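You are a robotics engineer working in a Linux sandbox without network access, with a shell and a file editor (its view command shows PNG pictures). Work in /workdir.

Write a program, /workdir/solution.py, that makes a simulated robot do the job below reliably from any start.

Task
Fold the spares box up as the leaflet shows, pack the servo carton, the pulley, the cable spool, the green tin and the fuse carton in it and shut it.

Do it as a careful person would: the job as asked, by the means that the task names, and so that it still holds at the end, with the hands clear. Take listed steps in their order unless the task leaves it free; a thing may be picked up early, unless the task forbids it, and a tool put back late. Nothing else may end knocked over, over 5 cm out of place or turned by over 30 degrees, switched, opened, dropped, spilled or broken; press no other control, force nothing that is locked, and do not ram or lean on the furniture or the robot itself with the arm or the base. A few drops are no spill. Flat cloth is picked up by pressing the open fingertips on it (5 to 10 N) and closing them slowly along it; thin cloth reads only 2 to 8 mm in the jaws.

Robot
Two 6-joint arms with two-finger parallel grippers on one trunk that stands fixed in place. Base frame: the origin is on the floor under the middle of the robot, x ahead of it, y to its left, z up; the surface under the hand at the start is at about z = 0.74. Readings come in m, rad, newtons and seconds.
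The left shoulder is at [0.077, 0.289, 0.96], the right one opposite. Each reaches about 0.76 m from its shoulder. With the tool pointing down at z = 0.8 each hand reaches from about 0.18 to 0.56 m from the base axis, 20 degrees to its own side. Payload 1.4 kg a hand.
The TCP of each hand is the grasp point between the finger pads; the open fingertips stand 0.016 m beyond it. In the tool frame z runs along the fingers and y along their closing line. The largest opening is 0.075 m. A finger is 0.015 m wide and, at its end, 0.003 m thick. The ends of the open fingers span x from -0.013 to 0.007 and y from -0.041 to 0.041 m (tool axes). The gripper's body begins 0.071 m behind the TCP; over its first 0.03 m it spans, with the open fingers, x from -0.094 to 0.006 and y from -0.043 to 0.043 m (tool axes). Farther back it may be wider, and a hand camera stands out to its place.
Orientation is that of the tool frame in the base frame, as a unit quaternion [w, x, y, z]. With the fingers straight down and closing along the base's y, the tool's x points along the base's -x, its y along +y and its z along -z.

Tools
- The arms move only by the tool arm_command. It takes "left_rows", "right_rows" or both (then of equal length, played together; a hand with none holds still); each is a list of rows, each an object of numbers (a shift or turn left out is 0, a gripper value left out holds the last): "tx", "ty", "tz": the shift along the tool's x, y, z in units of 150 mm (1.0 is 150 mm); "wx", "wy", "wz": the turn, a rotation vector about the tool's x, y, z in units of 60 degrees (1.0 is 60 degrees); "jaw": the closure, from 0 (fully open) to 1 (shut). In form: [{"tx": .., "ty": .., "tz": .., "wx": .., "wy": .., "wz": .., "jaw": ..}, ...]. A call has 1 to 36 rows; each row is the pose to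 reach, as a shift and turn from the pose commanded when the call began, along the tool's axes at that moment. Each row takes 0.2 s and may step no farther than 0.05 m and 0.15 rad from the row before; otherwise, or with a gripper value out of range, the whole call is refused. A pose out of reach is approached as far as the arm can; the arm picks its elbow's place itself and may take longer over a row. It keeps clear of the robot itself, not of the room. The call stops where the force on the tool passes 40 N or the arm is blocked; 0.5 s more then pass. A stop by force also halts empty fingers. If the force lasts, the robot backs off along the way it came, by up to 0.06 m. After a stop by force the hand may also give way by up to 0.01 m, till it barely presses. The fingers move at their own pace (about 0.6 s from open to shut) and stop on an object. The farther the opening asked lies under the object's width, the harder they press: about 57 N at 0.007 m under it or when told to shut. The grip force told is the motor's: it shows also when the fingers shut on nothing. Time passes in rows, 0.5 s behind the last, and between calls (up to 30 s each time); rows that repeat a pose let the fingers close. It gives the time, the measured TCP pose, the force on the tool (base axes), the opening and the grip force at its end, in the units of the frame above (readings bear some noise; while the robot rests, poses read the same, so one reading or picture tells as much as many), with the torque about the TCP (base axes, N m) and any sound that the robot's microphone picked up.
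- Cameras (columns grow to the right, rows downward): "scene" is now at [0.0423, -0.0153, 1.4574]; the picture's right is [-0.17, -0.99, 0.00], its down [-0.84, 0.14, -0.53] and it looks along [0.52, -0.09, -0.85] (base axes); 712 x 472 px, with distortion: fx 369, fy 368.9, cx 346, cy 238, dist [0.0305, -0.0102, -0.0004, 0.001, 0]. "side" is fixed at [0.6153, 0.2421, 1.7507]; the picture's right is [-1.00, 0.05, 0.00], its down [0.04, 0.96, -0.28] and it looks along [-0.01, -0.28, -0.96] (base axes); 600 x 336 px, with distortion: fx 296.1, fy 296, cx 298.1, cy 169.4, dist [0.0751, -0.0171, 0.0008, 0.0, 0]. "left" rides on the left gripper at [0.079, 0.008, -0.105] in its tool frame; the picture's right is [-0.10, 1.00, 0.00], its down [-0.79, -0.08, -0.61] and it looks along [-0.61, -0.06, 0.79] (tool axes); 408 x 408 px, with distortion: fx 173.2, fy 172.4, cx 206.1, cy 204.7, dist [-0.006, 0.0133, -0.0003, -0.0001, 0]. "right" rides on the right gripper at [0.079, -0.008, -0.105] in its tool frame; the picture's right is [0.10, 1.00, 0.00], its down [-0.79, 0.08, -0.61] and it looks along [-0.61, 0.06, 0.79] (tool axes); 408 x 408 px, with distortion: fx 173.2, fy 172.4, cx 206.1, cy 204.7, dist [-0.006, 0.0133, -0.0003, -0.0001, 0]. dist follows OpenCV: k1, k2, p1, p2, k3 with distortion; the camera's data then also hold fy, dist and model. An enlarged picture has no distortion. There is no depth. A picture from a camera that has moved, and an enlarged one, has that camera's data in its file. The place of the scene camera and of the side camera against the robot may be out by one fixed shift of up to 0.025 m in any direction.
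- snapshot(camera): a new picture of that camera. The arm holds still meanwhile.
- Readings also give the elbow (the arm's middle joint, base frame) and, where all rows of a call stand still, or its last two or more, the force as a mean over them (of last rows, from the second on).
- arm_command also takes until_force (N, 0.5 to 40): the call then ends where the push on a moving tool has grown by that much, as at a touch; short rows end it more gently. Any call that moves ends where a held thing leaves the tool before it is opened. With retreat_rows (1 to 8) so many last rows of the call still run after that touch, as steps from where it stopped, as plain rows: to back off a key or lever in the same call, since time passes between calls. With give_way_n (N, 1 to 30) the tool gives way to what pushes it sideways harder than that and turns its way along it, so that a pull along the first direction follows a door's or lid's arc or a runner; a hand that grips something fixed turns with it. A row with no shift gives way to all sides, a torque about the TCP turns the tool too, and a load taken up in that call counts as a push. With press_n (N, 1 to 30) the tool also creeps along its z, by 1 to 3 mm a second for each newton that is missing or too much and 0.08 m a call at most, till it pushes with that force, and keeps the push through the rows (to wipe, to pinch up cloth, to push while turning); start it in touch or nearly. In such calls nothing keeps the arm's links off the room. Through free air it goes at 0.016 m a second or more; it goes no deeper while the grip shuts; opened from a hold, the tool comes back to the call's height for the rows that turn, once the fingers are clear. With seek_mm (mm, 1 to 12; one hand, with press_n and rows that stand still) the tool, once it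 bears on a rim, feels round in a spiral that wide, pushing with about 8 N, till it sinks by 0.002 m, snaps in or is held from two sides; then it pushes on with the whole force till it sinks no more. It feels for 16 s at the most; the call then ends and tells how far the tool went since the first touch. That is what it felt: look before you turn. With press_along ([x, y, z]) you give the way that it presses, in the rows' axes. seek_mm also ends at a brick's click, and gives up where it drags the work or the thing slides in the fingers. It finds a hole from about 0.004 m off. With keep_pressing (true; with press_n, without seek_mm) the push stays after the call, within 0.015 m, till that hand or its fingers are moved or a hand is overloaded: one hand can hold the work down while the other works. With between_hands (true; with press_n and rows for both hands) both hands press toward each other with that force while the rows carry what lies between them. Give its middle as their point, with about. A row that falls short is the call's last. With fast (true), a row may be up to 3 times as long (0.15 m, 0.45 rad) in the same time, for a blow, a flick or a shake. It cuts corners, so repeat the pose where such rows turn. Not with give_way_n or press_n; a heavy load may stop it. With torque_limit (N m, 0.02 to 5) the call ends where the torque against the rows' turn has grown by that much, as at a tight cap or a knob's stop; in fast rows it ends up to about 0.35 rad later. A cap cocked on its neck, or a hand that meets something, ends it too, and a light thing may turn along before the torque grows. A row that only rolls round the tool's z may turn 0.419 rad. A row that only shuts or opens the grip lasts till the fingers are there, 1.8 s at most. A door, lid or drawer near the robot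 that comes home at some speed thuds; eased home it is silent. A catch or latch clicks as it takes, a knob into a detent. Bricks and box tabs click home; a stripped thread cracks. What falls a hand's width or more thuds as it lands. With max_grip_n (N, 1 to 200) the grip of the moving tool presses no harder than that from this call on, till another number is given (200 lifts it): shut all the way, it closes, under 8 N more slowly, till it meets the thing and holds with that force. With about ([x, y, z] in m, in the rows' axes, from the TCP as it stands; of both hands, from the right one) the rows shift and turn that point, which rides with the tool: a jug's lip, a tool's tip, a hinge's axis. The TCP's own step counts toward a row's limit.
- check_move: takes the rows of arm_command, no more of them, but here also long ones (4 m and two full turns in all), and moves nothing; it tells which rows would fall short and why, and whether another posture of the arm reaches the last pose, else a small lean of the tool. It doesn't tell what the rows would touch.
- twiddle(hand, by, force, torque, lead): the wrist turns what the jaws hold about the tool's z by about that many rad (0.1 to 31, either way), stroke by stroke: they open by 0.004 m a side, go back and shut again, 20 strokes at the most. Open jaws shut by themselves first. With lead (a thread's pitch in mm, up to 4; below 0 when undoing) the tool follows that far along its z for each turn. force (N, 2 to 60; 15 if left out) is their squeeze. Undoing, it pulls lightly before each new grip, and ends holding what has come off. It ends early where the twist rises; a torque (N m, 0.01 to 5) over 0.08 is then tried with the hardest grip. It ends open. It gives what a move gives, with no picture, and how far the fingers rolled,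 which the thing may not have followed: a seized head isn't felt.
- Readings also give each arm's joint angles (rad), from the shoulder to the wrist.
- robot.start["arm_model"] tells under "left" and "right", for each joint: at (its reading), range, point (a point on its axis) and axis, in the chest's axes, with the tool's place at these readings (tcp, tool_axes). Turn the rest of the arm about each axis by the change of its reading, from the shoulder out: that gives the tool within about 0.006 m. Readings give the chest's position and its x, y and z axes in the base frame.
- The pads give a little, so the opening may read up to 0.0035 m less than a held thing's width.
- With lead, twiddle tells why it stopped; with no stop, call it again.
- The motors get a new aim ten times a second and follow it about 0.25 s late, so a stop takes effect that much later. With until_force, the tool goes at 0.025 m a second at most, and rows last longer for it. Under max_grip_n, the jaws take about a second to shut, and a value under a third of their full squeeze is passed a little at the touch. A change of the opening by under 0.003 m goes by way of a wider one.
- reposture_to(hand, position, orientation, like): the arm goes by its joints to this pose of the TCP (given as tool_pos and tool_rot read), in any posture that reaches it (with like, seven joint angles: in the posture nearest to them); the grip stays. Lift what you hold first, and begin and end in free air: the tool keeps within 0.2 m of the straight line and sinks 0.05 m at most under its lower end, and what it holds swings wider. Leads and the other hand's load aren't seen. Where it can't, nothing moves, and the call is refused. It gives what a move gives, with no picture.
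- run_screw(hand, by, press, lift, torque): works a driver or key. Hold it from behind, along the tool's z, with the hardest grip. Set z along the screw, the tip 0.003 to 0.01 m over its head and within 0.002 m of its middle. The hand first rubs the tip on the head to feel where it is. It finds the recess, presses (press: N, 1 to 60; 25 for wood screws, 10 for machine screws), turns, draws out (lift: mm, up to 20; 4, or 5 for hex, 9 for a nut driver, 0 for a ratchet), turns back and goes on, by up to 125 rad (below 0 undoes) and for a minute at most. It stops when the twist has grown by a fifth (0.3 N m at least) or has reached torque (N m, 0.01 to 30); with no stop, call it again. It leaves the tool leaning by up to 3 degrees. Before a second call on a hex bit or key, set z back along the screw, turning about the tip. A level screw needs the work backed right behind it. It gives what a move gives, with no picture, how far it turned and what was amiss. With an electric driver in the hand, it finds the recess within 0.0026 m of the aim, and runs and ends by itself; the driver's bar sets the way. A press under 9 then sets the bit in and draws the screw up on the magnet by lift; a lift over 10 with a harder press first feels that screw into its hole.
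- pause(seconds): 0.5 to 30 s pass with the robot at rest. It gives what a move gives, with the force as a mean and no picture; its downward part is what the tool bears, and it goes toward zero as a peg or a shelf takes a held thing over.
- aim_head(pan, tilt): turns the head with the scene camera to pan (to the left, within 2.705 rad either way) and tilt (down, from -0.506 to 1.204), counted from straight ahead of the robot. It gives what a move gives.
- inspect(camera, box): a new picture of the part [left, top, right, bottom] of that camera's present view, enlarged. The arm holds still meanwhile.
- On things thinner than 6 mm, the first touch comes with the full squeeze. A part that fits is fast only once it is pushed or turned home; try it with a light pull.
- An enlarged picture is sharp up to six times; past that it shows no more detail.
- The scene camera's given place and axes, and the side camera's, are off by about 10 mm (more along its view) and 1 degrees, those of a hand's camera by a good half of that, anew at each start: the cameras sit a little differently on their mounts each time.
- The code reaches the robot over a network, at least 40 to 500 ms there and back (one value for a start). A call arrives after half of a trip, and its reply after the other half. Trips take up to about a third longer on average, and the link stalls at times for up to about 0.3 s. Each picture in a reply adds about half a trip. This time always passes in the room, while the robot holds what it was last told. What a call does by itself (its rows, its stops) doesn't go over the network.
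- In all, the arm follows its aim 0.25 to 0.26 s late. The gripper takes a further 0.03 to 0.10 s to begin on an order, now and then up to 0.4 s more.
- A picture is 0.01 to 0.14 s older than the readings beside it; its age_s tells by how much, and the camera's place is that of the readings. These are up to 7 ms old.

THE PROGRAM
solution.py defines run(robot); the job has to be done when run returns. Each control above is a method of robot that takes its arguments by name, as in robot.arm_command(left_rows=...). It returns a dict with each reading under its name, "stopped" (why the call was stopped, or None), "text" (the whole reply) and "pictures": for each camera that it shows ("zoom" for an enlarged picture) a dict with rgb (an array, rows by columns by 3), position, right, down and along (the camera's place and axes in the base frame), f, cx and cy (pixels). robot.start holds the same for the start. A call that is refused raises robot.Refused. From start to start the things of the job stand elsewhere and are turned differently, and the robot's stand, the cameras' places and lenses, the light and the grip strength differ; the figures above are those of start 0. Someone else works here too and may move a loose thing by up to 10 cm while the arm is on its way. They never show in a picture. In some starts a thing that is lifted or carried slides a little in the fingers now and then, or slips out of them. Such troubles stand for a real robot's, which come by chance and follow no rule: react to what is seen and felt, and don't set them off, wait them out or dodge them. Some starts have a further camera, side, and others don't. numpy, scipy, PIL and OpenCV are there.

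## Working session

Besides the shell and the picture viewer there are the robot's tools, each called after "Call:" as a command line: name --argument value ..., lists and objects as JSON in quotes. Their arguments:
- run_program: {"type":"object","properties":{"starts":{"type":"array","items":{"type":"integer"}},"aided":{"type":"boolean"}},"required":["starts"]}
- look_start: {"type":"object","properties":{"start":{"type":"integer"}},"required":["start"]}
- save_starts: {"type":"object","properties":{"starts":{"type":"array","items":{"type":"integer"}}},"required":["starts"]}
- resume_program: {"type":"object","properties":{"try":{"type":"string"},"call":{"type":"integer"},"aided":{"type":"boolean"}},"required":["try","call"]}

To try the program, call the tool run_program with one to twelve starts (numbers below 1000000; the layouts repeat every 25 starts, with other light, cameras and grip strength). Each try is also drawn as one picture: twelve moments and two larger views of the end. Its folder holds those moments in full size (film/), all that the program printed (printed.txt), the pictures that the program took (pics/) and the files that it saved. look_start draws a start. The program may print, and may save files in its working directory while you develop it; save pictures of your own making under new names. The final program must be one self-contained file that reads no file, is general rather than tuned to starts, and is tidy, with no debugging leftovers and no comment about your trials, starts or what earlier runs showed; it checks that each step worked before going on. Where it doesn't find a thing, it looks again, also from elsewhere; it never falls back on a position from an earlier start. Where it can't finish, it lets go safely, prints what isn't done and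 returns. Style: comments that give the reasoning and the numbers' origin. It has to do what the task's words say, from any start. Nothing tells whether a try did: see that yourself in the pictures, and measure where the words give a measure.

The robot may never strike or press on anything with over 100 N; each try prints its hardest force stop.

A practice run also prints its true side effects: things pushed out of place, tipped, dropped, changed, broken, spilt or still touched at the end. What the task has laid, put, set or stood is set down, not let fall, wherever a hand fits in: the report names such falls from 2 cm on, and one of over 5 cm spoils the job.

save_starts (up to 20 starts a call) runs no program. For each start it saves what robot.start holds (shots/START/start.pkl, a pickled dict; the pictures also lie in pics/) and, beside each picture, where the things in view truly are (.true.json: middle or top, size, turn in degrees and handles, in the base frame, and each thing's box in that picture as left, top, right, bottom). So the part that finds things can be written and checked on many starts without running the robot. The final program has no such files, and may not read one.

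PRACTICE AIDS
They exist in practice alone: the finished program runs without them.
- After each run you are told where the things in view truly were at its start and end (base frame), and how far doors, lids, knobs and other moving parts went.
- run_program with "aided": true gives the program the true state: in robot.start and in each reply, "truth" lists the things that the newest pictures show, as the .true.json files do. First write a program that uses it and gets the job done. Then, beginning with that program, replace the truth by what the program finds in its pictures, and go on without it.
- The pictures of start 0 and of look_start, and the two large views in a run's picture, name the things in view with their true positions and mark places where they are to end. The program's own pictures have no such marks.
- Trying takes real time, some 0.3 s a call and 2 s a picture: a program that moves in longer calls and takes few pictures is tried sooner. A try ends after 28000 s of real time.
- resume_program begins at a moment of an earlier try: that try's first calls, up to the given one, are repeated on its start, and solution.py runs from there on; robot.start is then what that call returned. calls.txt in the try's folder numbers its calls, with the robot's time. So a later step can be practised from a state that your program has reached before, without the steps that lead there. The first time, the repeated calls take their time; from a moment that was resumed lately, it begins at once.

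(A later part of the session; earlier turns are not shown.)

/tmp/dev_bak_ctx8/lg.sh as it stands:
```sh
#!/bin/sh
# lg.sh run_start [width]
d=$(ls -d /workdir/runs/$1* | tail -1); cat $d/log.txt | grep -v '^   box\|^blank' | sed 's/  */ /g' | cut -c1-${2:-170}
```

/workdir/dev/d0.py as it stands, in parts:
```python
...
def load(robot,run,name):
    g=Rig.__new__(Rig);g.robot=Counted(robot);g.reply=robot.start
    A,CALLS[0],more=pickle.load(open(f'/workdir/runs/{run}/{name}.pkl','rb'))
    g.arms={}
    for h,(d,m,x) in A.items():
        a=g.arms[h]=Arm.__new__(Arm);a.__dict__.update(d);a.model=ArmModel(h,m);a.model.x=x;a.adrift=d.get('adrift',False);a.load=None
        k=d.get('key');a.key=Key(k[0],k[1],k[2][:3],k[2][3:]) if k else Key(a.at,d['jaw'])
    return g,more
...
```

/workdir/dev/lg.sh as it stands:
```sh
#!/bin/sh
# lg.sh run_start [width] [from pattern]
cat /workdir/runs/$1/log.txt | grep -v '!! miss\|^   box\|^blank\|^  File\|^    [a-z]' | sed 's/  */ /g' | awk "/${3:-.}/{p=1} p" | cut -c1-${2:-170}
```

```bash
cd /workdir/dev; sed -n 1,62p p2_box.py
```

```text
# ---------------------------------------------------------------- the box
# Box frame: origin on the table under the middle of the floor panel, x to the right, y towards the
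# lid. Outlines and creases were measured on the flat blank; the card is 3 mm thick.

CARD = 3.0
HALF_W, HALF_D = 111.5, 76.5


def both_halves(half):
    return half + [(-x, y) for x, y in reversed(half)]


def panel_table():
    """name -> (parent, a point on the crease, direction away from the parent, outline)"""
    table = {
        'floor': (None, (0, HALF_D), (0, -1), both_halves([(HALF_W, -HALF_D), (HALF_W, HALF_D)])),
        'front': ('floor', (0, -HALF_D), (0, -1), both_halves([(112.7, -121.6), (112.7, -80), (HALF_W, -HALF_D)])),
        'top': ('front', (0, -121.6), (0, -1), both_halves([(108.5, -128.4), (108.5, -121.6)])),
        'inner': ('top', (0, -128.4), (0, -1),
                  both_halves([(44, -172), (45.5, -175), (76.5, -175), (78, -172), (105.8, -172), (108.5, -128.4)])),
        'back': ('floor', (0, HALF_D), (0, 1), both_halves([(HALF_W, HALF_D), (HALF_W, 121.7)])),
        'lid': ('back', (0, 121.7), (0, 1), both_halves([(107.7, 121.7), (107.7, 265)])),
        'flap': ('lid', (0, 265), (0, 1), both_halves([(101.5, 265), (90, 300.2)])),
    }
    right = {
        'side': ('floor', (HALF_W, 0), (1, 0), [(HALF_W, -73.3), (156.5, -73.3), (156.5, 73.3), (HALF_W, 73.3)]),
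        'front ear': ('side', (0, -73.3), (0, -1),
                      [(114.5, -132.1), (144.3, -132.1), (154.6, -112.6), (154.6, -73.3), (114.5, -73.3)]),
        'back ear': ('side', (0, 73.3), (0, 1), [(114.7, 73.3), (154.5, 73.3), (154.5, 105.7), (144.3, 126), (114.7, 126)]),
        'wing': ('lid', (107.3, 0), (1, 0), [(107.3, 127.8), (114, 129.4), (122, 134.9), (130, 144), (137, 155),
                                             (143.5, 168.3), (143.5, 243.3), (107.3, 257.3)]),
    }
    for word, s in (('right ', 1), ('left ', -1)):
        for name, (parent, point, away, outline) in right.items():
            table[word + name] = (word + parent if parent == 'side' else parent, (s * point[0], point[1]),
                                  (s * away[0], away[1]), [(s * x, y) for x, y in outline[::s]])
    return table


PANELS = panel_table()
SLOTS = [[(43.7, -72.2), (43.7, -67.9), (79.8, -67.9), (79.8, -72.2)],
         [(-79.8, -72.2), (-79.8, -67.9), (-43.7, -67.9), (-43.7, -72.2)]]


def mid_plane(points):
    points = np.asarray(points, float)
    return np.c_[points, np.full(len(points), CARD / 2)]


def tipped(deg):
    """The floor's pose when it is tipped up about the back wall's crease."""
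    return about([0, HALF_D, CARD / 2], rot(EX, -deg))


def panel_poses(angles):
    """Where each panel lies in the box frame when the creases stand at these angles (0 is flat).

    The angle 'floor' tips the floor up while the back wall stays as it is.
    """
    poses = {}
    for name, (parent, point, away, _) in PANELS.items():
```

```bash
cd /workdir/dev; cat p3_rig.py
```

```text
# ---------------------------------------------------------------- moving

def from_quaternion(w, x, y, z):
    v = np.array([x, y, z]) * math.copysign(1.0, w)
    s = np.linalg.norm(v)
    return from_rotvec(v / max(s, 1e-9) * 2 * math.atan2(s, abs(w)))


def to_quaternion(R):
    w = to_rotvec(R)
    angle = np.linalg.norm(w)
    return [math.cos(angle / 2), *map(float, w / max(angle, 1e-9) * math.sin(angle / 2))]


def fractions(legs, mm, deg):
    """Equal parts that cut every leg (a pair of poses) into steps no longer than these."""
    steps = [gap(a, b) for a, b in legs]
    n = max(1, *(math.ceil(max(np.linalg.norm(d[:3]) / mm, math.degrees(np.linalg.norm(d[3:])) / deg) - 1e-3) for d in steps))
    return np.arange(1, n + 1) / n


class Key:
    """A state of a hand: its true tool pose, its opening, and the force (N) and torque (N mm, about
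    the tool's origin) that it is to put on the work, in base axes."""

    def __init__(self, T, jaw=None, force=(0, 0, 0), torque=(0, 0, 0), at=None):
        self.T, self.jaw = T, jaw
        self.load = np.r_[force, np.add(torque, 0 if at is None else cross(at - T[:3, 3], force))].astype(float)

    def with_jaw(self, jaw):
        return Key(self.T, jaw, self.load[:3], self.load[3:])

    def within(self, frame):
        """This key, given in a frame, in the base frame."""
        return Key(frame @ self.T, self.jaw, frame[:3, :3] @ self.load[:3], frame[:3, :3] @ self.load[3:])

    def raised(self, mm):
        """The same pose higher up, and without its load."""
        return Key(pose(UP * mm) @ self.T, self.jaw)

    def towards(self, other, s):
        load = self.load + s * (other.load - self.load)
        return Key(blend(self.T, other.T, s), self.jaw + s * (other.jaw - self.jaw), load[:3], load[3:])


class Arm:
    """One arm's state. 'key' is what was last asked of it and 'sent' the pose that the controller
    holds for that. The joints are springs, so a load is asked for by sending each joint that much
    further; 'trim' is a further joint offset that makes up for friction. 'load' holds the corners
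    of a thing in the fingers, in the tool's frame."""

    STIFFNESS = np.array([80.0, 80.0, 80.0, 10.0, 10.0, 10.0]) * 1000

    def __init__(self, hand, start):
        self.hand = hand
        self.read(start)
        self.model = ArmModel(hand, inverse(self.told) @ Picture(start['pictures'][hand]).told)
        self.sent, self.trim, self.key = self.told, np.zeros(6), Key(self.at, self.width)
        self.adrift, self.load = False, None

    def read(self, reply):
        h = self.hand
        self.told = pose(np.array(reply[h + '_tool_pos']) * 1000, from_quaternion(*reply[h + '_tool_rot'])) @ pose(TIP)
        # The pose is given with more digits than the joint angles are.
        self.q = joints_for(h, self.told)
        self.force = np.array(reply.get(h + '_mean force', reply[h + '_ft_force']))
        self.torque = np.array(reply[h + '_wrist_torque']) * 1000
        self.width = reply[h + '_grip_width'] * 1000

    @property
    def at(self):
        return self.model.tool(self.q)

    @property
    def camera(self):
        return self.at @ self.model.lens()

    @property
    def lag(self):
        return float(np.linalg.norm((self.key.T - self.at)[:3, 3]))

    @classmethod
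    def spring(cls, hand, q, force, torque):
        """How much further the joints have to be sent to bear a load."""
        T, p, a = chain(hand, q)
        return (a * (cross(T[..., None, :3, 3] - p, force[..., None, :]) + torque[..., None, :])).sum(-1) / cls.STIFFNESS

    @property
    def astray(self):
        """Whether the controller has dropped the pose that it was sent, which it may do without a word:
        a hand that bears nothing is then much further from that pose than friction would leave it."""
        off = np.linalg.norm((self.sent - self.told)[:3, 3])
        if not self.key.load.any() and np.linalg.norm(self.force) < 7: MISS.append(off)
        return not self.key.load.any() and np.linalg.norm(self.force) < 7 and off > 35

    def order(self, key):
        """The pose to send for a key."""
        q = self.model.readings_for(key.T)
        q = q + self.trim + self.spring(self.hand, q, key.load[:3], key.load[3:])
        if min(slack(q), slack(self.model.joints_for(key.T))) < -0.03:
            raise Failed(f'the {self.hand} arm cannot reach {np.round(key.T[:3, 3])}')
        return chain(self.hand, q)[0]


class Rig:
    """The robot, moved in true (calibrated) coordinates."""

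    def __init__(self, robot):
        self.robot = robot
        self.arms = {hand: Arm(hand, robot.start) for hand in SIDE}
        self.reply, self.clicks = robot.start, 0

    def __getitem__(self, hand):
        return self.arms[hand]

    def take(self, reply):
        self.reply = reply
        self.clicks += sum(line.count('click') for line in reply['text'].splitlines() if line.startswith('heard'))
        for arm in self.arms.values():
            arm.read(reply)
        return reply['stopped']

    def pause(self, seconds=0.5):
        self.take(self.robot.pause(seconds=seconds))

    def picture(self, camera):
        return Picture(self.robot.snapshot(camera=camera)['pictures'][camera])

    def zoom(self, camera, box):
        return Picture(self.robot.inspect(camera=camera, box=[int(v) for v in box])['pictures']['zoom'])

    def play(self, paths, step=20.0, turn=7.0, hold=0, **options):
        """Runs the hands through their lists of keys or poses (hand -> list, equally long) together.

        Each leg is cut into rows of at most step mm and turn degrees, and within the controller's
        own limit for a row (50 mm, 0.15 rad). Returns why it stopped, or None.
        """
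        rows = {h: [(self[h].sent, self[h].key)] for h in paths}
        for keys in zip(*paths.values()):
            keys = [k if isinstance(k, Key) else Key(k) for k in keys]
            legs = {h: (rows[h][-1][1], k.with_jaw(rows[h][-1][1].jaw if k.jaw is None else k.jaw)) for h, k in zip(paths, keys)}
            for s in fractions([(a.T, b.T) for a, b in legs.values()], step, turn):
                goals = {h: a.towards(b, s) for h, (a, b) in legs.items()}
                ends = {h: (rows[h][-1][0], self[h].order(key)) for h, key in goals.items()}
                for part in fractions(ends.values(), 46.0, 8.4):
                    for h, (a, b) in ends.items():
                        rows[h].append((blend(a, b, part), goals[h]))
        stopped = self.send({h: r[1:] + r[-1:] * hold for h, r in rows.items()}, **options)
        astray = [h for h in paths if hold and not stopped and self[h].astray]
        for arm in map(self.arms.get, astray):
            log('   !! astray', CALLS[0], arm.hand, ints((arm.sent - arm.told)[:3, 3]), ints(arm.force))
            arm.sent, arm.trim, arm.key, arm.adrift = arm.told, np.zeros(6), Key(arm.at, arm.key.jaw), True
        return self.play({h: [rows[h][-1][1]] for h in astray}) if astray else stopped

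    def send(self, rows, **options):
        for i in range(0, len(next(iter(rows.values()))), 36):
            part, args = {h: r[i:i + 36] for h, r in rows.items()}, {}
            for h, r in part.items():
                tcp = pose(-TIP)
                steps = [np.r_[gap(self[h].sent @ tcp, T @ tcp) / np.repeat([150.0, math.pi / 3], 3), np.clip(1 - key.jaw / 75, 0, 1)]
                         for T, key in r]
                args[h + '_rows'] = [dict(zip(('tx', 'ty', 'tz', 'wx', 'wy', 'wz', 'jaw'), map(float, s))) for s in steps]
            try:
                stopped = self.take(self.robot.arm_command(**args, **options))
            except self.robot.Refused as refusal:
                raise Failed(f'a move was refused ({refusal})') from None
            if stopped:
                # After a stop the controller holds both hands about where they are.
                idle = {h: [arm.key] for h, arm in self.arms.items() if h not in rows and arm.key.load.any()}
                for arm in self.arms.values():
                    arm.sent, arm.trim, arm.key = arm.told, np.zeros(6), Key(arm.at, arm.key.jaw)
                    arm.adrift = True
                # Card that gives way in the fingers is reported as a lost thing; the move then just goes on.
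                lost = re.search(r'row (\d+).*left the tool', stopped)
                if not lost or any(self[h].load is not None for h in rows) or (idle and self.play(idle, hold=1)):
                    return stopped
                for h, r in part.items():
                    self[h].key.jaw = r[int(lost[1]) - 1][1].jaw
                return self.play({h: [key for _, key in r[i + int(lost[1]) - 1:]] for h, r in rows.items()}, **options)
            # A row that falls short ends the call, and the controller then holds a pose somewhere near it.
            short = re.search(r'out of reach[^:]*: row (\d+)', self.reply['text'])
            for h, r in part.items():
                self[h].sent, self[h].key = r[int(short[1]) - 1 if short else -1]
                self[h].adrift |= bool(short)
            if short:
                return 'out of reach'
        return None

    def move(self, hand, *keys, **options):
        return self.play({hand: keys}, **options)

    def settle(self, *hands, within=1.5):
        """Makes up for the joints' friction, which leaves a free hand up to 10 mm short of its key."""
        for _ in range(3):
            short = [self[hand] for hand in hands if self[hand].lag >= within]
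            for arm in short:
                arm.trim += np.clip(arm.model.readings_for(arm.key.T) - arm.q, -0.04, 0.04)
            if not short or self.play({arm.hand: [arm.key] for arm in short}, hold=1):
                break

    def grip(self, hand, jaw, rows=3, **options):
        return self.send({hand: [(self[hand].sent, self[hand].key.with_jaw(jaw))] * rows}, **options)

    def jump(self, hand, T):
        """Goes by the joints to a pose in free air; the controller's pose is known exactly after it."""
        arm = self[hand]
        arm.trim, key = np.zeros(6), Key(T, arm.key.jaw)
        sent = arm.order(key)
        try:
            stopped = self.take(self.robot.reposture_to(hand=hand, position=[float(v) / 1000 for v in apply(sent, -TIP)],
                                                        orientation=to_quaternion(sent[:3, :3])))
        except self.robot.Refused:
            return 'refused'
        arm.sent, arm.key = (arm.told, Key(arm.at, key.jaw)) if stopped else (sent, key)
        arm.adrift = bool(stopped)
        return stopped
```

```bash
cd /workdir/dev; ./lg.sh 071_start39 150 '^== floor' | grep -v 'spy\|swing\|lower\|fit' | cut -c1-130 | head -70; ls ../runs/071_start39; sed -n 1,30p d0.py | cut -c1-200
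```

```text
== floor right 24 cost 1.0 [] t 1507
505 tipped 0 at(113 31 23) lag(-1 -1 -1) w2.0 F(0 2 0) box (408 -26 742 158 0) 
507 left at(110 31 88) lag(-2 -2 4) w30.2 F(0 0 -0) 
saved floor after call 507
 tray (385 285 17)
place (400 -20 160) (22 20 23 21 23 21) evals 6 cost 0
pull (-26 -15 0) (22 20 23 21 23)
519 holds at(111 -1 22) lag(0 1 -0) w2.2 F(1 -0 0) 
520 slid 1/1 at(111 3 22) lag(4 1 -0) w2.2 F(-2 -1 1) 
== draw left 25 (-26 -15 0)
528 rim at(190 -189 7) lag(2 0 -2) w3.5 F(0 0 7) 
532 drawn at(207 -167 7) lag(4 1 -2) w3.5 F(-2 -3 8) 
 tray (365 275 17)
saved things after call 537
== cable spool left 18 cost 0.7 [] t 1623
544 at cable spool at(102 -300 10) lag(-1 0 -1) w75.0 F(1 1 4) 
545 gripped at(100 -301 10) lag(2 1 -1) w40.5 F(1 1 4) 
546 lifted at(104 -301 42) lag(-3 0 9) w40.5 F(1 -1 -1) 
551 down at(66 -30 9) lag(1 -2 -4) w40.5 F(-0 -0 1) 
553 packed cable spool(63 -27 15 92 0) at(69 -31 63) lag(-2 -0 3) w51.9 F(4 -2 -0) 
saved cable_spool after call 553
== fuse carton left 20 cost 1.9 [] t 1665
560 at fuse carton at(167 -369 12) lag(1 1 -2) w74.8 F(-1 -0 4) 
561 gripped at(168 -369 12) lag(-0 1 -2) w45.6 F(-0 1 4) 
562 lifted at(174 -367 43) lag(-6 -1 9) w45.6 F(-0 0 -1) 
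566 down at(-69 -31 10) lag(0 -1 -5) w45.6 F(0 -0 1) 
568 packed fuse carton(-65 -27 14 -46 0) at(-66 -33 61) lag(-3 1 6) w56.3 F(-1 -1 -0) 
saved fuse_carton after call 568
== green tin left 19 cost 3.2 [] t 1700
574 at green tin at(196 -254 10) lag(0 -1 0) w75.2 F(0 0 2) 
575 gripped at(196 -254 10) lag(0 -1 0) w37.9 F(1 0 2) 
576 lifted at(199 -254 47) lag(-3 -1 5) w37.9 F(-0 -0 -1) 
583 down at(-4 -30 9) lag(2 1 -3) w37.9 F(3 -2 0) 
585 packed green tin(-1 -27 15 18 0) at(-1 -31 64) lag(-2 2 3) w49.0 F(1 -0 -0) 
saved green_tin after call 585
== pulley left 22 cost 0.7 [] t 1738
590 at pulley at(121 -154 8) lag(0 0 1) w74.9 F(-0 -0 2) 
591 gripped at(122 -154 8) lag(-0 0 0) w45.6 F(1 0 1) 
592 lifted at(124 -155 45) lag(-3 1 6) w45.6 F(0 -0 0) 
599 down at(-40 35 9) lag(3 -1 -4) w45.6 F(0 1 -0) 
601 packed pulley(-41 34 15 106 0) at(-37 34 62) lag(0 0 4) w57.7 F(-0 -0 0) 
saved pulley after call 601
== servo carton left 23 cost 0.0 [] t 1777
606 at servo carton at(44 -210 6) lag(0 -0 1) w55.7 F(-1 0 1) 
607 gripped at(45 -211 6) lag(-0 0 1) w41.6 F(0 0 1) 
608 lifted at(47 -211 42) lag(-3 0 8) w41.6 F(1 0 -0) 
612 down at(39 33 7) lag(1 0 -3) w41.6 F(1 0 -1) 
614 packed servo carton(37 32 16 0 0) at(42 32 59) lag(-2 1 6) w51.7 F(-0 -0 -1) 
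saved servo_carton after call 614
count 260 []
saved count after call 617
 tray (365 275 17)
== draw left 24 (20 10 0)
626 rim at(204 -172 7) lag(1 -0 -2) w3.4 F(-0 0 4) 
628 drawn at(192 -188 7) lag(-3 -0 -2) w3.4 F(2 2 4) 
 tray (390 285 17)
saved tray after call 632
== lid right 23 cost 0.9 [(np.float64(0.9), 0)] t 1844
shut (0 -9 4) (-0 -4 -9) (7 -7 -3) (-2 2 -10) {'back': 40, 'lid': 0, 'flap': 62}
668 ready at(45 55) lag(0 -2 2) F(1 1) box(-6 1 -1 0) b90.6 l72.9 hinge(77 46) f63.1 at(-59 87) tip(-84 62) r-51 gap-101.1 
670 pushed at(35 63) lag(-1 8 -6) F(5 2) box(-5 -1 -1 0) b90.3 l68.1 hinge(74 46) f114.6 at(-58 99) tip(-56 64) r42 gap-95.1 
674 settled at(38 61) lag(0 6 -4) F(4 5) box(-5 -1 -1 0) b87.9 l71.6 hinge(76 46) f113.0 at(-57 97) tip(-57 62) r37 gap-99.2 
683 off at(48 49) lag(-3 -4 8) F(0 -0) box(-6 -1 -1 0) b86.2 l83.4 hinge(80 46) f91.0 at(-61 72) tip(-66 37) r10 gap-115.3 
688 ready at(42 59) lag(1 1 -1) F(-0 -1) box(-6 -1 -1 0) b86.2 l83.3 hinge(80 46) f91.0 at(-61 72) tip(-66 37) r1 gap-108.7 
690 pushed at(38 61) lag(1 6 -4) F(7 0) box(-6 -2 -1 0) b86.0 l81.9 hinge(78 46) f103.4 at(-62 76) tip(-62 41) r16 gap-103.6 
694 settled at(42 60) lag(1 1 -3) F(5 2) box(-7 2 -1 0) b86.5 l85.4 hinge(82 46) f103.4 at(-60 67) tip(-56 32) r18 gap-104.5 
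701 off at(47 36) lag(2 -4 4) F(0 2) box(-6 7 -1 0) b87.2 l92.6 hinge(85 46) f86.9 at(-58 47) tip(-60 12) r4 gap-109.6 
708 left at(54 98) lag(-0 -1 5) F(-1 -0) box(-6 6 -1 0) b87.4 l95.2 hinge(85 46) f84.4 at(-58 40) tip(-60 5) r-65 gap-111.9 
saved lid after call 711
DONE
back.pkl
cable_spool.pkl
cal.pkl
calls.txt
count.pkl
film
film.png
flap.pkl
floor.pkl
front.pkl
fuse_carton.pkl
green_tin.pkl
left_back_ear.pkl
left_front_ear.pkl
left_side.pkl
left_wing.pkl
lid.pkl
log.txt
pics
printed.txt
pulley.pkl
right_back_ear.pkl
right_front_ear.pkl
right_side.pkl
right_wing.pkl
servo_carton.pkl
solution.py
texts.txt
things.pkl
top.pkl
tray.pkl

# ---- debugging helpers (not part of the final program)
import pickle,os,glob
np.set_printoptions(precision=1,suppress=True,linewidth=220)
def log(*a):
    with open('log.txt','a') as f: print(*a,file=f)
def truth_of(r): return {t['name'].replace('spares box ',''):t for t in r.get('truth',[])}
def true_box(r):
    b=truth_of(r)['spares box']
    return on_table(b['centre'][0]*1000,b['centre'][1]*1000,b['yaw'])
def angles_of(r):
    T=truth_of(r)
    s=' '.join(f"{''.join(w[0] for w in n.split())}={t['now']:.0f}" for n,t in T.items() if 'now' in t and abs(t['now'])>.5)
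    if 'spares box' in T:
        b=T['spares box'];s+=f" box{np.array(b['centre'])*1000} y{b['yaw']:.0f} t{b['tilt']}"
    return s
CALLS=[0];SEEN=set();MISS=[0]
class Counted:
    def __init__(s,robot): s.r=robot;s.start=robot.start;s.Refused=robot.Refused
    def __getattr__(s,n):
        def f(**k):
            CALLS[0]+=1;r=getattr(s.r,n)(**k)
            for l in r['text'].split('\n'):
                if any(w in l for w in('sound','click','heard','thud','short','reach')): log('   !!',CALLS[0],l[:200])
                else:
                    k_=re.sub(r'[-\d.]+','',l)[:60]
                    if k_ not in SEEN: SEEN.add(k_);open('texts.txt','a').write(f'{CALLS[0]} {l[:300]}\n')
            return r
        return f
def say(tag,g,B,*hs):
```

```bash
cd /workdir/dev; cat base.py; python3 - <<'E'
import json,glob
for s in (14,9):
    for f in glob.glob(f'/workdir/shots/{s}/pics/*scene*.true.json')+glob.glob(f'/workdir/shots/{s}/*scene*.true.json'):
        d=json.load(open(f)); d=d['things'] if isinstance(d,dict) and 'things' in d else d
        for t in d:
            if 'crease' not in t['name'] and not t['name'].startswith('spares box '): print(s,t['name'],[round(1000*v) for v in t.get('centre',t.get('top',[0,0,0]))],t.get('yaw'))
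E
grep -n "^place\|^==\|slid\|FAILED" ../runs/071_start39/log.txt | sed 's/  */ /g' | cut -c1-150 | head -40
```

```text
for f in('p1_geom','p2_box','p3_rig','p4_room','p5_plan','p4_cal','p6_fold','p6_lid','p6_things','p7_job+p8_pack','d0','e3'):exec(compile(''.join(open('/workdir/dev/'+n+'.py').read() for n in f.split('+')),f,'exec'))
import json,time,sys
def log(*a): print(*a)
def things(s,cam='scene'): return {t['name']:t for t in json.load(open(f'/workdir/shots/{s}/pics/000_{cam}.true.json'))['things']}
def start(s): return pickle.load(open(f'/workdir/shots/{s}/start.pkl','rb'))
def survey(s):
    d=sorted(glob.glob(f'/workdir/runs/05[23]_start{s}/cal.pkl'))
    if not d: return None
    A,_,m=pickle.load(open(d[-1],'rb'))
    g=Rig.__new__(Rig);g.arms={}
    for h,(dd,mo,x) in A.items():
        a=g.arms[h]=Arm.__new__(Arm);a.__dict__.update(dd);a.model=ArmModel(h,mo);a.model.x=x;k=dd['key'];a.key=Key(k[0],k[1],k[2][:3],k[2][3:]);a.load=None
    ps=[]
    for p in m['pics']: q=Picture.__new__(Picture);q.__dict__.update(p);ps.append(q)
    m['pics']=ps;m['dir']=os.path.dirname(d[-1])
    return g,m
def room_of(s,m):
    f=f'/tmp/room{s}.pkl'
    if not os.path.exists(f): pickle.dump({k:v for k,v in Room(m['pics'],m['cam'],m['B']).__dict__.items() if k not in('field','blocks')},open(f,'wb'))
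    return load_room(pickle.load(open(f,'rb')))
def draw(room,B=None,angles={}):
    h=room.height;im=np.zeros(h.shape+(3,),'u1');im[room.support>0]=(200,120,60);im[np.min([b.distance(at_height(CELLS)) for b in room.blocks]+[h*0+9],axis=0)<0]=(0,200,0);im[h>=60]=(0,0,160);im[h>=150]=(0,0,255);im[h>=999]=(255,255,255)
    if B is not None: im[shadow(pose([0,0,1e6]),B,angles)>0]=(80,160,220)
    im[CELLS[...,0]<165]//=2
    return np.ascontiguousarray(im[::-1,::-1])
def sheet(ims,cols,name='a.png'):
    while len(ims)%cols: ims.append(ims[0]*0)
    cv2.imwrite('/workdir/dev/'+name,np.vstack([np.hstack(ims[i:i+cols]) for i in range(0,len(ims),cols)]))
def state(run,s,name):
    class R: start={};Refused=Exception
    j,g=job(R,run,s,name);return j,g
14 spares box [351, -124, 741] -125.0
14 servo carton [572, 196, 757] -137.0
14 pulley [495, 132, 756] -137.0
14 cable spool [506, 271, 756] -137.0
14 green tin [414, 220, 756] -137.0
14 fuse carton [436, 332, 755] -137.0
14 spares tray [473, 233, 746] -137.0
9 spares box [461, -186, 741] -117.0
9 servo carton [340, 213, 757] 73.0
9 pulley [374, 306, 756] 73.0
9 cable spool [434, 181, 756] 73.0
9 green tin [489, 270, 756] 73.0
9 fuse carton [526, 162, 755] 73.0
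9 spares tray [445, 230, 746] 73.0
18:== right side right 15 cost 4.0 [] t 102
40:place (440 -220 40) (24 19 12 15 16 21) evals 219 cost 693
44:80 slid 18/18 at(-64 165 23) lag(-1 -1 -1) w2.3 F(1 -2 -0) box (439 -227 742 38 0) 
47:== left side right 24 cost 0.0 [] t 250
107:FAILED the left side would not fold box (480 -156 742 50 0)
112:== left side right 20 cost 4.0 [] t 472
139:== left front ear right 19 cost 3.3 [(2.7, 0)] t 579
151:== right back ear left 18 cost 6.6 [(0.0, 0)] t 651
163:== left back ear right 16 cost 4.7 [(4.3, 0)] t 713
175:place (360 -100 140) (21 19 16) evals 54 cost 388
179:268 slid 11/11 at(-42 -0 22) lag(3 10 -0) w2.0 F(-3 -1 0) ls=92 box (375 -111 742 137 0) 
182:== right front ear left 21 cost 3.5 [(0.0, 0)] t 828
194:place (400 -60 -140) (21 20 25) evals 33 cost 317
198:291 slid 9/9 at(22 68 24) lag(2 -11 -2) w2.2 F(-0 2 2) rs=92 box (400 -83 743 -144 1) 
201:== top right 21 cost 0.0 [] t 917
221:== front left 19 cost 1.9 [(0.9, 0), (np.float64(0.9), 0)] t 992
253:== back right 25 cost 0.1 [] t 1102
264:place (320 -180 -160) (18 23 24 23 17) evals 62 cost 163
268:385 slid 5/5 at(230 13 68) lag(7 -2 -1) w2.1 F(-1 1 2) box (333 -198 793 -161 39) 
271:== right wing right 24 cost 0.0 [] t 1179
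299:== flap right 24 cost 0.0 [] t 1284
323:place (400 -20 160) (24 24 23) evals 7 cost 290
327:460 slid 9/9 at(-174 7 46) lag(-3 -1 -1) w2.2 F(0 -1 -1) box (397 -42 786 159 36) 
330:== left wing right 24 cost 0.0 [] t 1400
358:== floor right 24 cost 1.0 [] t 1507
373:place (400 -20 160) (22 20 23 21 23 21) evals 6 cost 0
378:520 slid 1/1 at(111 3 22) lag(4 1 -0) w2.2 F(-2 -1 1) 
381:== draw left 25 (-26 -15 0)
391:== cable spool left 18 cost 0.7 [] t 1623
401:== fuse carton left 20 cost 1.9 [] t 1665
411:== green tin left 19 cost 3.2 [] t 1700
421:== pulley left 22 cost 0.7 [] t 1738
431:== servo carton left 23 cost 0.0 [] t 1777
446:== draw left 24 (20 10 0)
451:== lid right 23 cost 0.9 [(np.float64(0.9), 0)] t 1844
```

View /workdir/runs/071_start39/film.png

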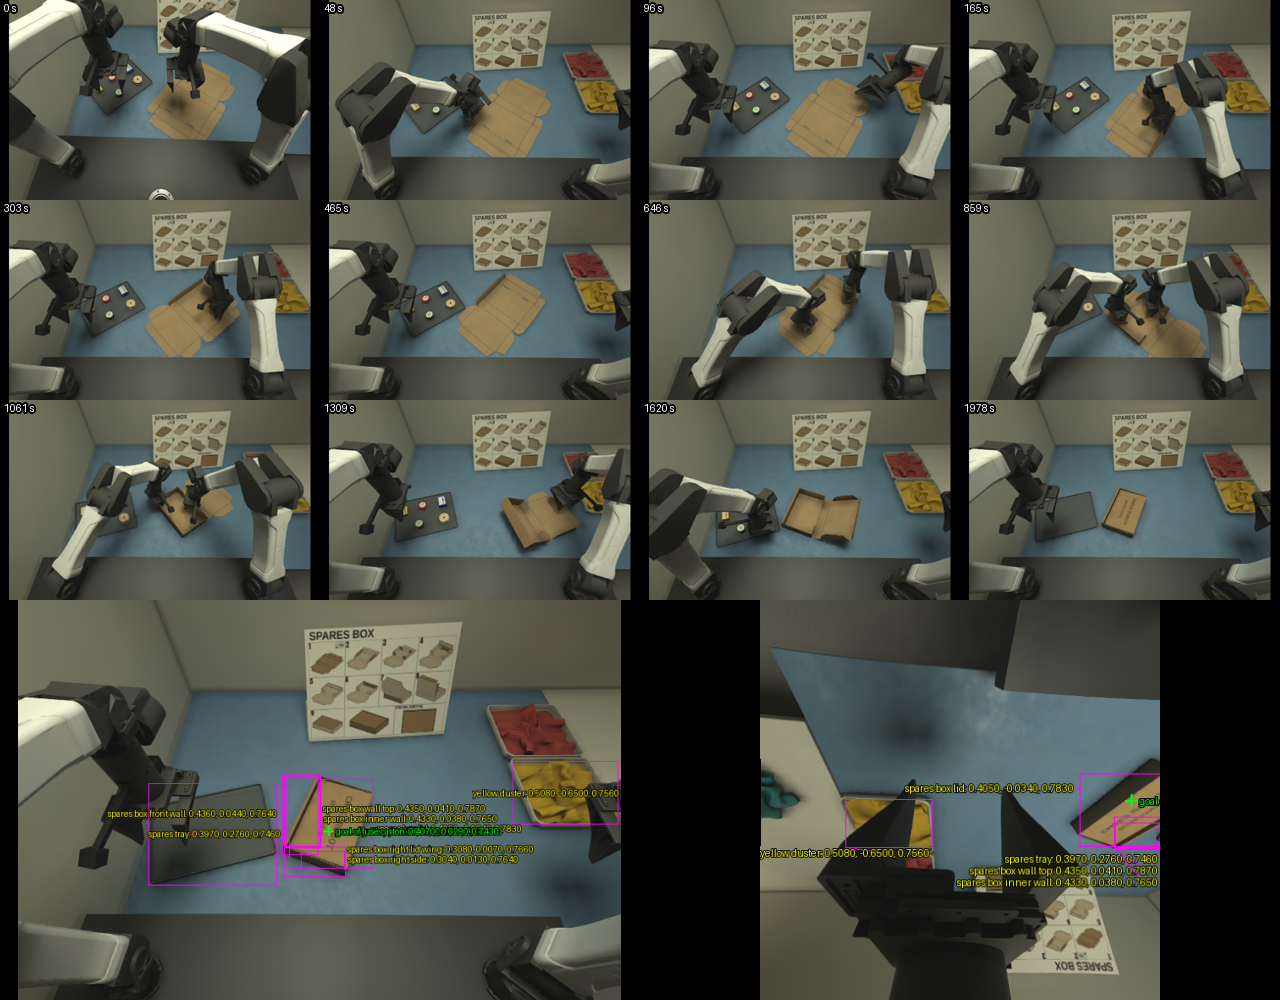

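```bash
cd /workdir/runs; ls 071_start39/pics | head -12; ls 071_start39/film; sed 's/  */ /g' 071_start39/log.txt | sed -n '1,3p;16,60p' | cut -c1-150; sed -n '76,84p' 071_start39/calls.txt | cut -c1-150
```

```text
000_left.json
000_left.png
000_right.json
000_right.png
000_scene.json
000_scene.png
000_side.json
000_side.png
002_scene.json
002_scene.png
004_scene.json
004_scene.png
00_0s.png
01_48s.png
02_96s.png
03_165s.png
04_303s.png
05_465s.png
06_646s.png
07_859s.png
08_1061s.png
09_1309s.png
10_1620s.png
11_1978s.png
blank 730 0.97
blank 781 0.99
blank 757 1.0
cal [ 349.2 -119.7 -124.2] 0.95 [-1.6 -0.6 0.1 1.7 -1.3 -0. 3.3 -0.1 6.7 -0.3 0.4 -0.5] [ 1.6 -0.2 -0.9 -0.3 0.7 -2.1 2.2 -0.8 -1.7 -0.2 0.1 0.3]
saved cal after call 45
== right side right 15 cost 4.0 [] t 102
 fit right 780 0.99 rs-0(1)
 box [ 347.7 -118.4] -124.0
 rest 0 box (351 -124 741 -125 0)
50 stroke 67 at(119 2 14) lag(1 -2 1) w63.1 F(7 -1 21) rs=31 box (349 -126 741 -125 0) 
 fit right 769 0.99 rs9(1)
 box [ 346.8 -120.4] -124.2
 rest 9 rs=10 box (349 -124 741 -125 0)
56 stroke 62 at(113 0 18) lag(2 -0 2) w53.3 F(8 -4 12) rs=57 
 fit right 716 0.99 rs23(1)
 box [ 351.4 -113.9] -124.8
 rest 23 rs=25 box (354 -118 741 -126 0)
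62 stroke 56 at(110 3 17) lag(-1 -3 3) w50.3 F(2 -1 20) rs=76 box (353 -120 741 -126 0) 
64 held at(100 2 10) lag(-5 -2 3) w19.8 F(1 -0 20) rs=118 
 fit right 672 0.99 rs66(0)
 box [ 350.8 -112.1] -125.3
 rest 66 rs=68 box (353 -117 741 -126 0)
70 over 145 at(76 3 12) lag(-1 -3 1) w34.2 F(0 0 20) rs=138 rbe=-7 rfe=-7 
 fit right 657 1.0 rs81(0)
 box [ 353.8 -108.2] -125.4
 rest 81 rs=82 rbe=-0 rfe=-0 box (357 -113 741 -127 0)
saved right_side after call 73
place (440 -220 40) (24 19 12 15 16 21) evals 219 cost 693
 fit right 642 0.92 rs80(0)
 box [ 353. -107.3] -125.1
78 holds at(111 0 23) lag(0 -0 -1) w2.3 F(0 -0 -0) rs=90 box (355 -114 742 -126 0) 
80 slid 18/18 at(-64 165 23) lag(-1 -1 -1) w2.3 F(1 -2 -0) box (439 -227 742 38 0) 
 fit right 622 0.95 rs81(1)
 box [ 438.4 -219.5] 39.4
== left side right 24 cost 0.0 [] t 250
 fit right 500 0.82 rs80(1) ls-0(1)
 box [ 440. -221.9] 39.1
 rest 0 
88 stroke 67 at(-118 -0 12) lag(-1 0 2) w62.8 F(-6 1 19) ls=29 
 fit right 486 0.8 rs79(1) ls8(1)
 box [ 439.3 -222.4] 39.2
 rest 8 ls=9
94 stroke 62 at(-128 5 27) lag(0 0 0) w52.8 F(0 -0 -0) ls=24 stopped in row 6 (right hand): the force on the tool passed its limit 
 fit right 504 0.8 rs81(1) ls24(1)
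 box [ 443.5 -217.1] 39.6
 rest 24 rs=82 box (442 -223 741 38 0)
100 stroke 55 at(-106 -6 12) lag(-2 6 6) w37.5 F(-2 0 19) ls=12 box (444 -219 741 39 0) 
102 held at(-97 -5 8) lag(3 5 3) w19.6 F(-3 -0 19) 
76 229.4 s arm_command
77 232.0 s arm_command
78 233.3 s arm_command
79 241.6 s arm_command
80 245.8 s arm_command
81 247.0 s arm_command
82 249.9 s arm_command
83 250.2 s snapshot
84 256.6 s arm_command
```

```bash
cd /workdir/dev; cat p4_room.py
```

```text
# ---------------------------------------------------------------- the room
# Maps of the table top have 5 mm cells, with x down the rows and y along the columns.

CELL, MAP_CORNER = 5.0, np.array([-100.0, -800.0])
CELLS = MAP_CORNER + CELL * np.stack(np.mgrid[:240, :320], -1)
TRAY, TRAY_FLOOR, TRAY_RIM = np.array([220.0, 300.0]), 4.0, 12.0
# The robot's shoulder plate, its trunk and the arms' feet, as lowest and highest corners. They are as
# large as check_move takes them to be.
BODY = np.array([[[-100.0, -440, 785], [168, 440, 895]], [[-100, -120, 0], [110, 120, 1500]],
                 [[-100, 235, 850], [130, 350, 1030]], [[-100, -350, 850], [130, -235, 1030]]])


def from_body(points):
    return np.min([np.linalg.norm(points - np.clip(points, low, high), axis=-1) for low, high in BODY], axis=0)


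def at_height(xy, z=TABLE_Z):
    return np.concatenate([xy, np.full(np.shape(xy)[:-1] + (1,), z)], -1)


def on_map(values, points):
    return sample(values, ((points[..., :2] - MAP_CORNER) / CELL)[..., ::-1])


def from_above(picture, camera, image, xy=CELLS, z=TABLE_Z):
    """An image of this picture's size, redrawn for places on a level plane; 0 where they are out of view."""
    X = apply(inverse(camera), at_height(xy, z))
    uv = np.where(X[..., 2:] > 1, picture.pixels(X), -9).astype('f4')
    return cv2.remap(image, uv[..., 0], uv[..., 1], cv2.INTER_LINEAR)


def onto_plane(picture, camera, flat, z=TABLE_Z):
    """Where the rays through flat pixels meet a level plane; rays that miss it end far away."""
    rays = np.c_[(flat - picture.centre) / picture.f, np.ones(len(flat))] @ camera[:3, :3].T
    return camera[:3, 3] + rays * ((z - camera[2, 3]) / np.minimum(rays[:, 2:], -1e-3))


def shadow(camera, box, angles):
    """The map of what the box covers as seen from a camera."""
    mask, poses = np.zeros(CELLS.shape[:2], np.uint8), panel_poses(angles)
    for name, panel in PANELS.items():
        rays = apply(box @ poses[name], mid_plane(panel[3])) - camera[:3, 3]
        xy = camera[:2, 3] + rays[:, :2] * (TABLE_Z - camera[2, 3]) / rays[:, 2:]
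        cv2.fillPoly(mask, [np.round((xy - MAP_CORNER)[:, ::-1] / CELL * 8).astype(np.int32)], 1, shift=3)
    return mask


def grown(mask, mm):
    return distance_transform_edt(mask == 0) * CELL <= mm


def best_match(evidence, shapes, middle, reach):
    """Slides each shape (a map around 'middle') over the evidence, which is to be high inside it and low
    in a 15 mm rim. Returns the best shape's number, its shift and its score (1 is perfect)."""
    best = None
    for k, shape in enumerate(shapes):
        rim = grown(shape, 15) & (shape == 0)
        kernel = shape / shape.sum() * 0.6 - rim / rim.sum() * 0.4
        scores = np.fft.irfft2(np.fft.rfft2(evidence) * np.conj(np.fft.rfft2(kernel)))
        scores = np.roll(scores, np.round((middle - MAP_CORNER) / CELL).astype(int), (0, 1))
        scores[np.linalg.norm(CELLS - middle, axis=-1) > reach] = -1
        if best is None or scores.max() > best[2]:
            best = k, CELLS.reshape(-1, 2)[scores.argmax()] - np.round(middle / CELL) * CELL, float(scores.max())
    return best


def level_play(camera, mm, deg):
    """The covariance of a camera's pose in the box frame when the box may have slid and turned so far."""
    slide = jacobian(lambda v: gap(camera, pose([*v[:2], 0], rot(UP, v[2])) @ camera), np.zeros(3), [0.01] * 3)[1]
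    return slide @ np.diag([mm ** 2, mm ** 2, deg ** 2]) @ slide.T


def search_box(picture, camera, angles, near=None):
    """The box's rough pose in a picture: anywhere, or within 160 mm and 45 degrees of where it was."""
    warmth = picture.warmth()
    if warmth is None:
        return None
    warmth = from_above(picture, camera, warmth)
    evidence = np.clip(1 - 2 * np.abs(warmth - 1), 0, 1) - np.clip(-1.5 * warmth, 0, 1)
    middle, yaws = (np.array([450.0, 0]), np.arange(-180, 180, 4)) if near is None else (near[:2, 3], yaw_of(near) + np.arange(-45, 46, 3))
    k, shift, score = best_match(evidence, [shadow(camera, on_table(*middle, yaw), angles) for yaw in yaws], middle, 450 if near is None else 160)
    return on_table(*(middle + shift), yaws[k]) if score > 0.3 else None


def match_tray(evidence, middle, yaws, reach, least=0.6):
    shapes = [(np.abs((CELLS - middle) @ rot(UP, yaw)[:2, :2]) < TRAY / 2).all(-1) for yaw in yaws]
    k, shift, score = best_match(evidence, shapes, middle, reach)
    return on_table(*(middle + shift), yaws[k]) if score > least else None


def find_tray(picture, camera, near, table):
    """The tray's pose within 130 mm and 40 degrees of where it was, as what isn't blue there; or None.

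    A part that overhangs the table cannot be told from the floor, so it is left out.
    """
    tint = picture.tint()
    if (tint < -0.12).sum() < 300:
        return None
    evidence = from_above(picture, camera, np.clip(1.5 - 2.5 * tint / np.median(tint[tint < -0.12]), -1, 1), z=TABLE_Z + TRAY_RIM / 2)
    return match_tray(evidence * table, np.round(near[:2, 3] / CELL) * CELL, yaw_of(near) + np.arange(-40, 41, 2), 130, 0.45)


class Prism:
    """An upright block whose outline is a rectangle with round corners."""

    def __init__(self, T, size, top, corner=0.0):
        self.back, self.half, self.top, self.corner = inverse(T), np.divide(size, 2) - corner, top, corner

    def within(self, frame):
        prism = copy.copy(self)
        prism.back = self.back @ inverse(frame)
        return prism

    def distance(self, points):
        p = apply(self.back, points)
        x, y, above = np.abs(p[..., 0]) - self.half[0], np.abs(p[..., 1]) - self.half[1], p[..., 2] - self.top
        beside = np.hypot(np.maximum(x, 0), np.maximum(y, 0)) + np.minimum(np.maximum(x, y), 0) - self.corner
        return np.hypot(np.maximum(beside, 0), np.maximum(above, 0)) + np.minimum(np.maximum(beside, above), 0)


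def loaded_tray(T):
    return Prism(T, TRAY, 30.0, 10.0)


class Room:
    """What stands around the work, from scene pictures of the flat blank with the arms in different places.

    Whatever isn't blue table or box in any of them is an obstacle. The tray with its load is low. Other
    things are taken to rise steeply from their outline, as the leaning leaflet does, and beyond the
    table's far left edges there may be a wall.
    """

    def __init__(self, pictures, camera, box, doubt=0.0):
        free = shadow(camera, box, {}) > 0
        near_box = grown(free, 10)
        for picture in pictures:
            warmth = picture.warmth()
            if warmth is not None:
                free |= from_above(picture, camera, warmth) < -0.5
        blue = free & ~near_box
        labels = cv2.connectedComponents(cv2.morphologyEx((free | near_box).astype('u1'), cv2.MORPH_OPEN, np.ones((3, 3))))[1]
        free = labels == np.bincount(labels[near_box]).argmax()
        free = cv2.morphologyEx(free.astype('u1'), cv2.MORPH_CLOSE, np.ones((3, 3))) > 0
        hull = cv2.convexHull(np.argwhere(free & blue)[:, ::-1].astype(np.int32))
        table = cv2.fillConvexPoly(np.zeros(free.shape, 'u1'), hull, 1) > 0
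        self.support = (distance_transform_edt(table) - distance_transform_edt(~table)) * CELL
        beyond = np.any([on_map(self.support, CELLS * part) > 10 for part in np.arange(0.2, 1, 0.02)], axis=0) & ~table
        blocked = ~free & (table | beyond) & (CELLS[..., 0] > 215)

        self.tray = match_tray((blocked & table) - 1.0 * free, np.array([500.0, 0]), np.arange(0, 180, 3), 700)
        self.blocks, self.reserved = [] if self.tray is None else [loaded_tray(self.tray)], []
        for block in self.blocks:
            blocked &= block.distance(at_height(CELLS)) > 28
        blocked = grown(blocked, doubt)
        self.height = np.where(blocked, 60 + 2.5 * CELL * distance_transform_edt(blocked), -1.0)
        self.height[grown(beyond & (CELLS[..., 1] > 0), doubt)] = 1000
        self.raise_field()

    def raise_field(self):
        free = np.arange(0, 600, 10.0) > self.height[..., None]
        depth = CELL * distance_transform_edt(self.height > 0)[..., None]
        self.field = np.where(free, distance_transform_edt(free, (CELL, CELL, 10.0)) - CELL / 2, CELL / 2 - depth).astype('f4')

    def having(self, blocks=None, reserved=None):
        """The same room with other blocks for the tray, or with other space that the box has to keep out of."""
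        room = copy.copy(self)
        room.blocks = self.blocks if blocks is None else blocks
        room.reserved = self.reserved if reserved is None else reserved
        return room

    def distance(self, points):
        """How far points are from the things on the table and from the robot's own body."""
        index = (points - [*MAP_CORNER, TABLE_Z]) / [CELL, CELL, 10.0]
        gaps = map_coordinates(self.field, np.moveaxis(index, -1, 0), order=1, mode='nearest')
        return np.min([gaps, from_body(points) - 8, *(block.distance(points) for block in self.blocks)], axis=0)

    def margin(self, balls):
        """The room that an arm has; the balls stand about 8 mm proud of the parts that they cover."""
        return (np.minimum(balls[..., 2] - TABLE_Z, self.distance(balls)) + 8 - RADII).min(-1)
```

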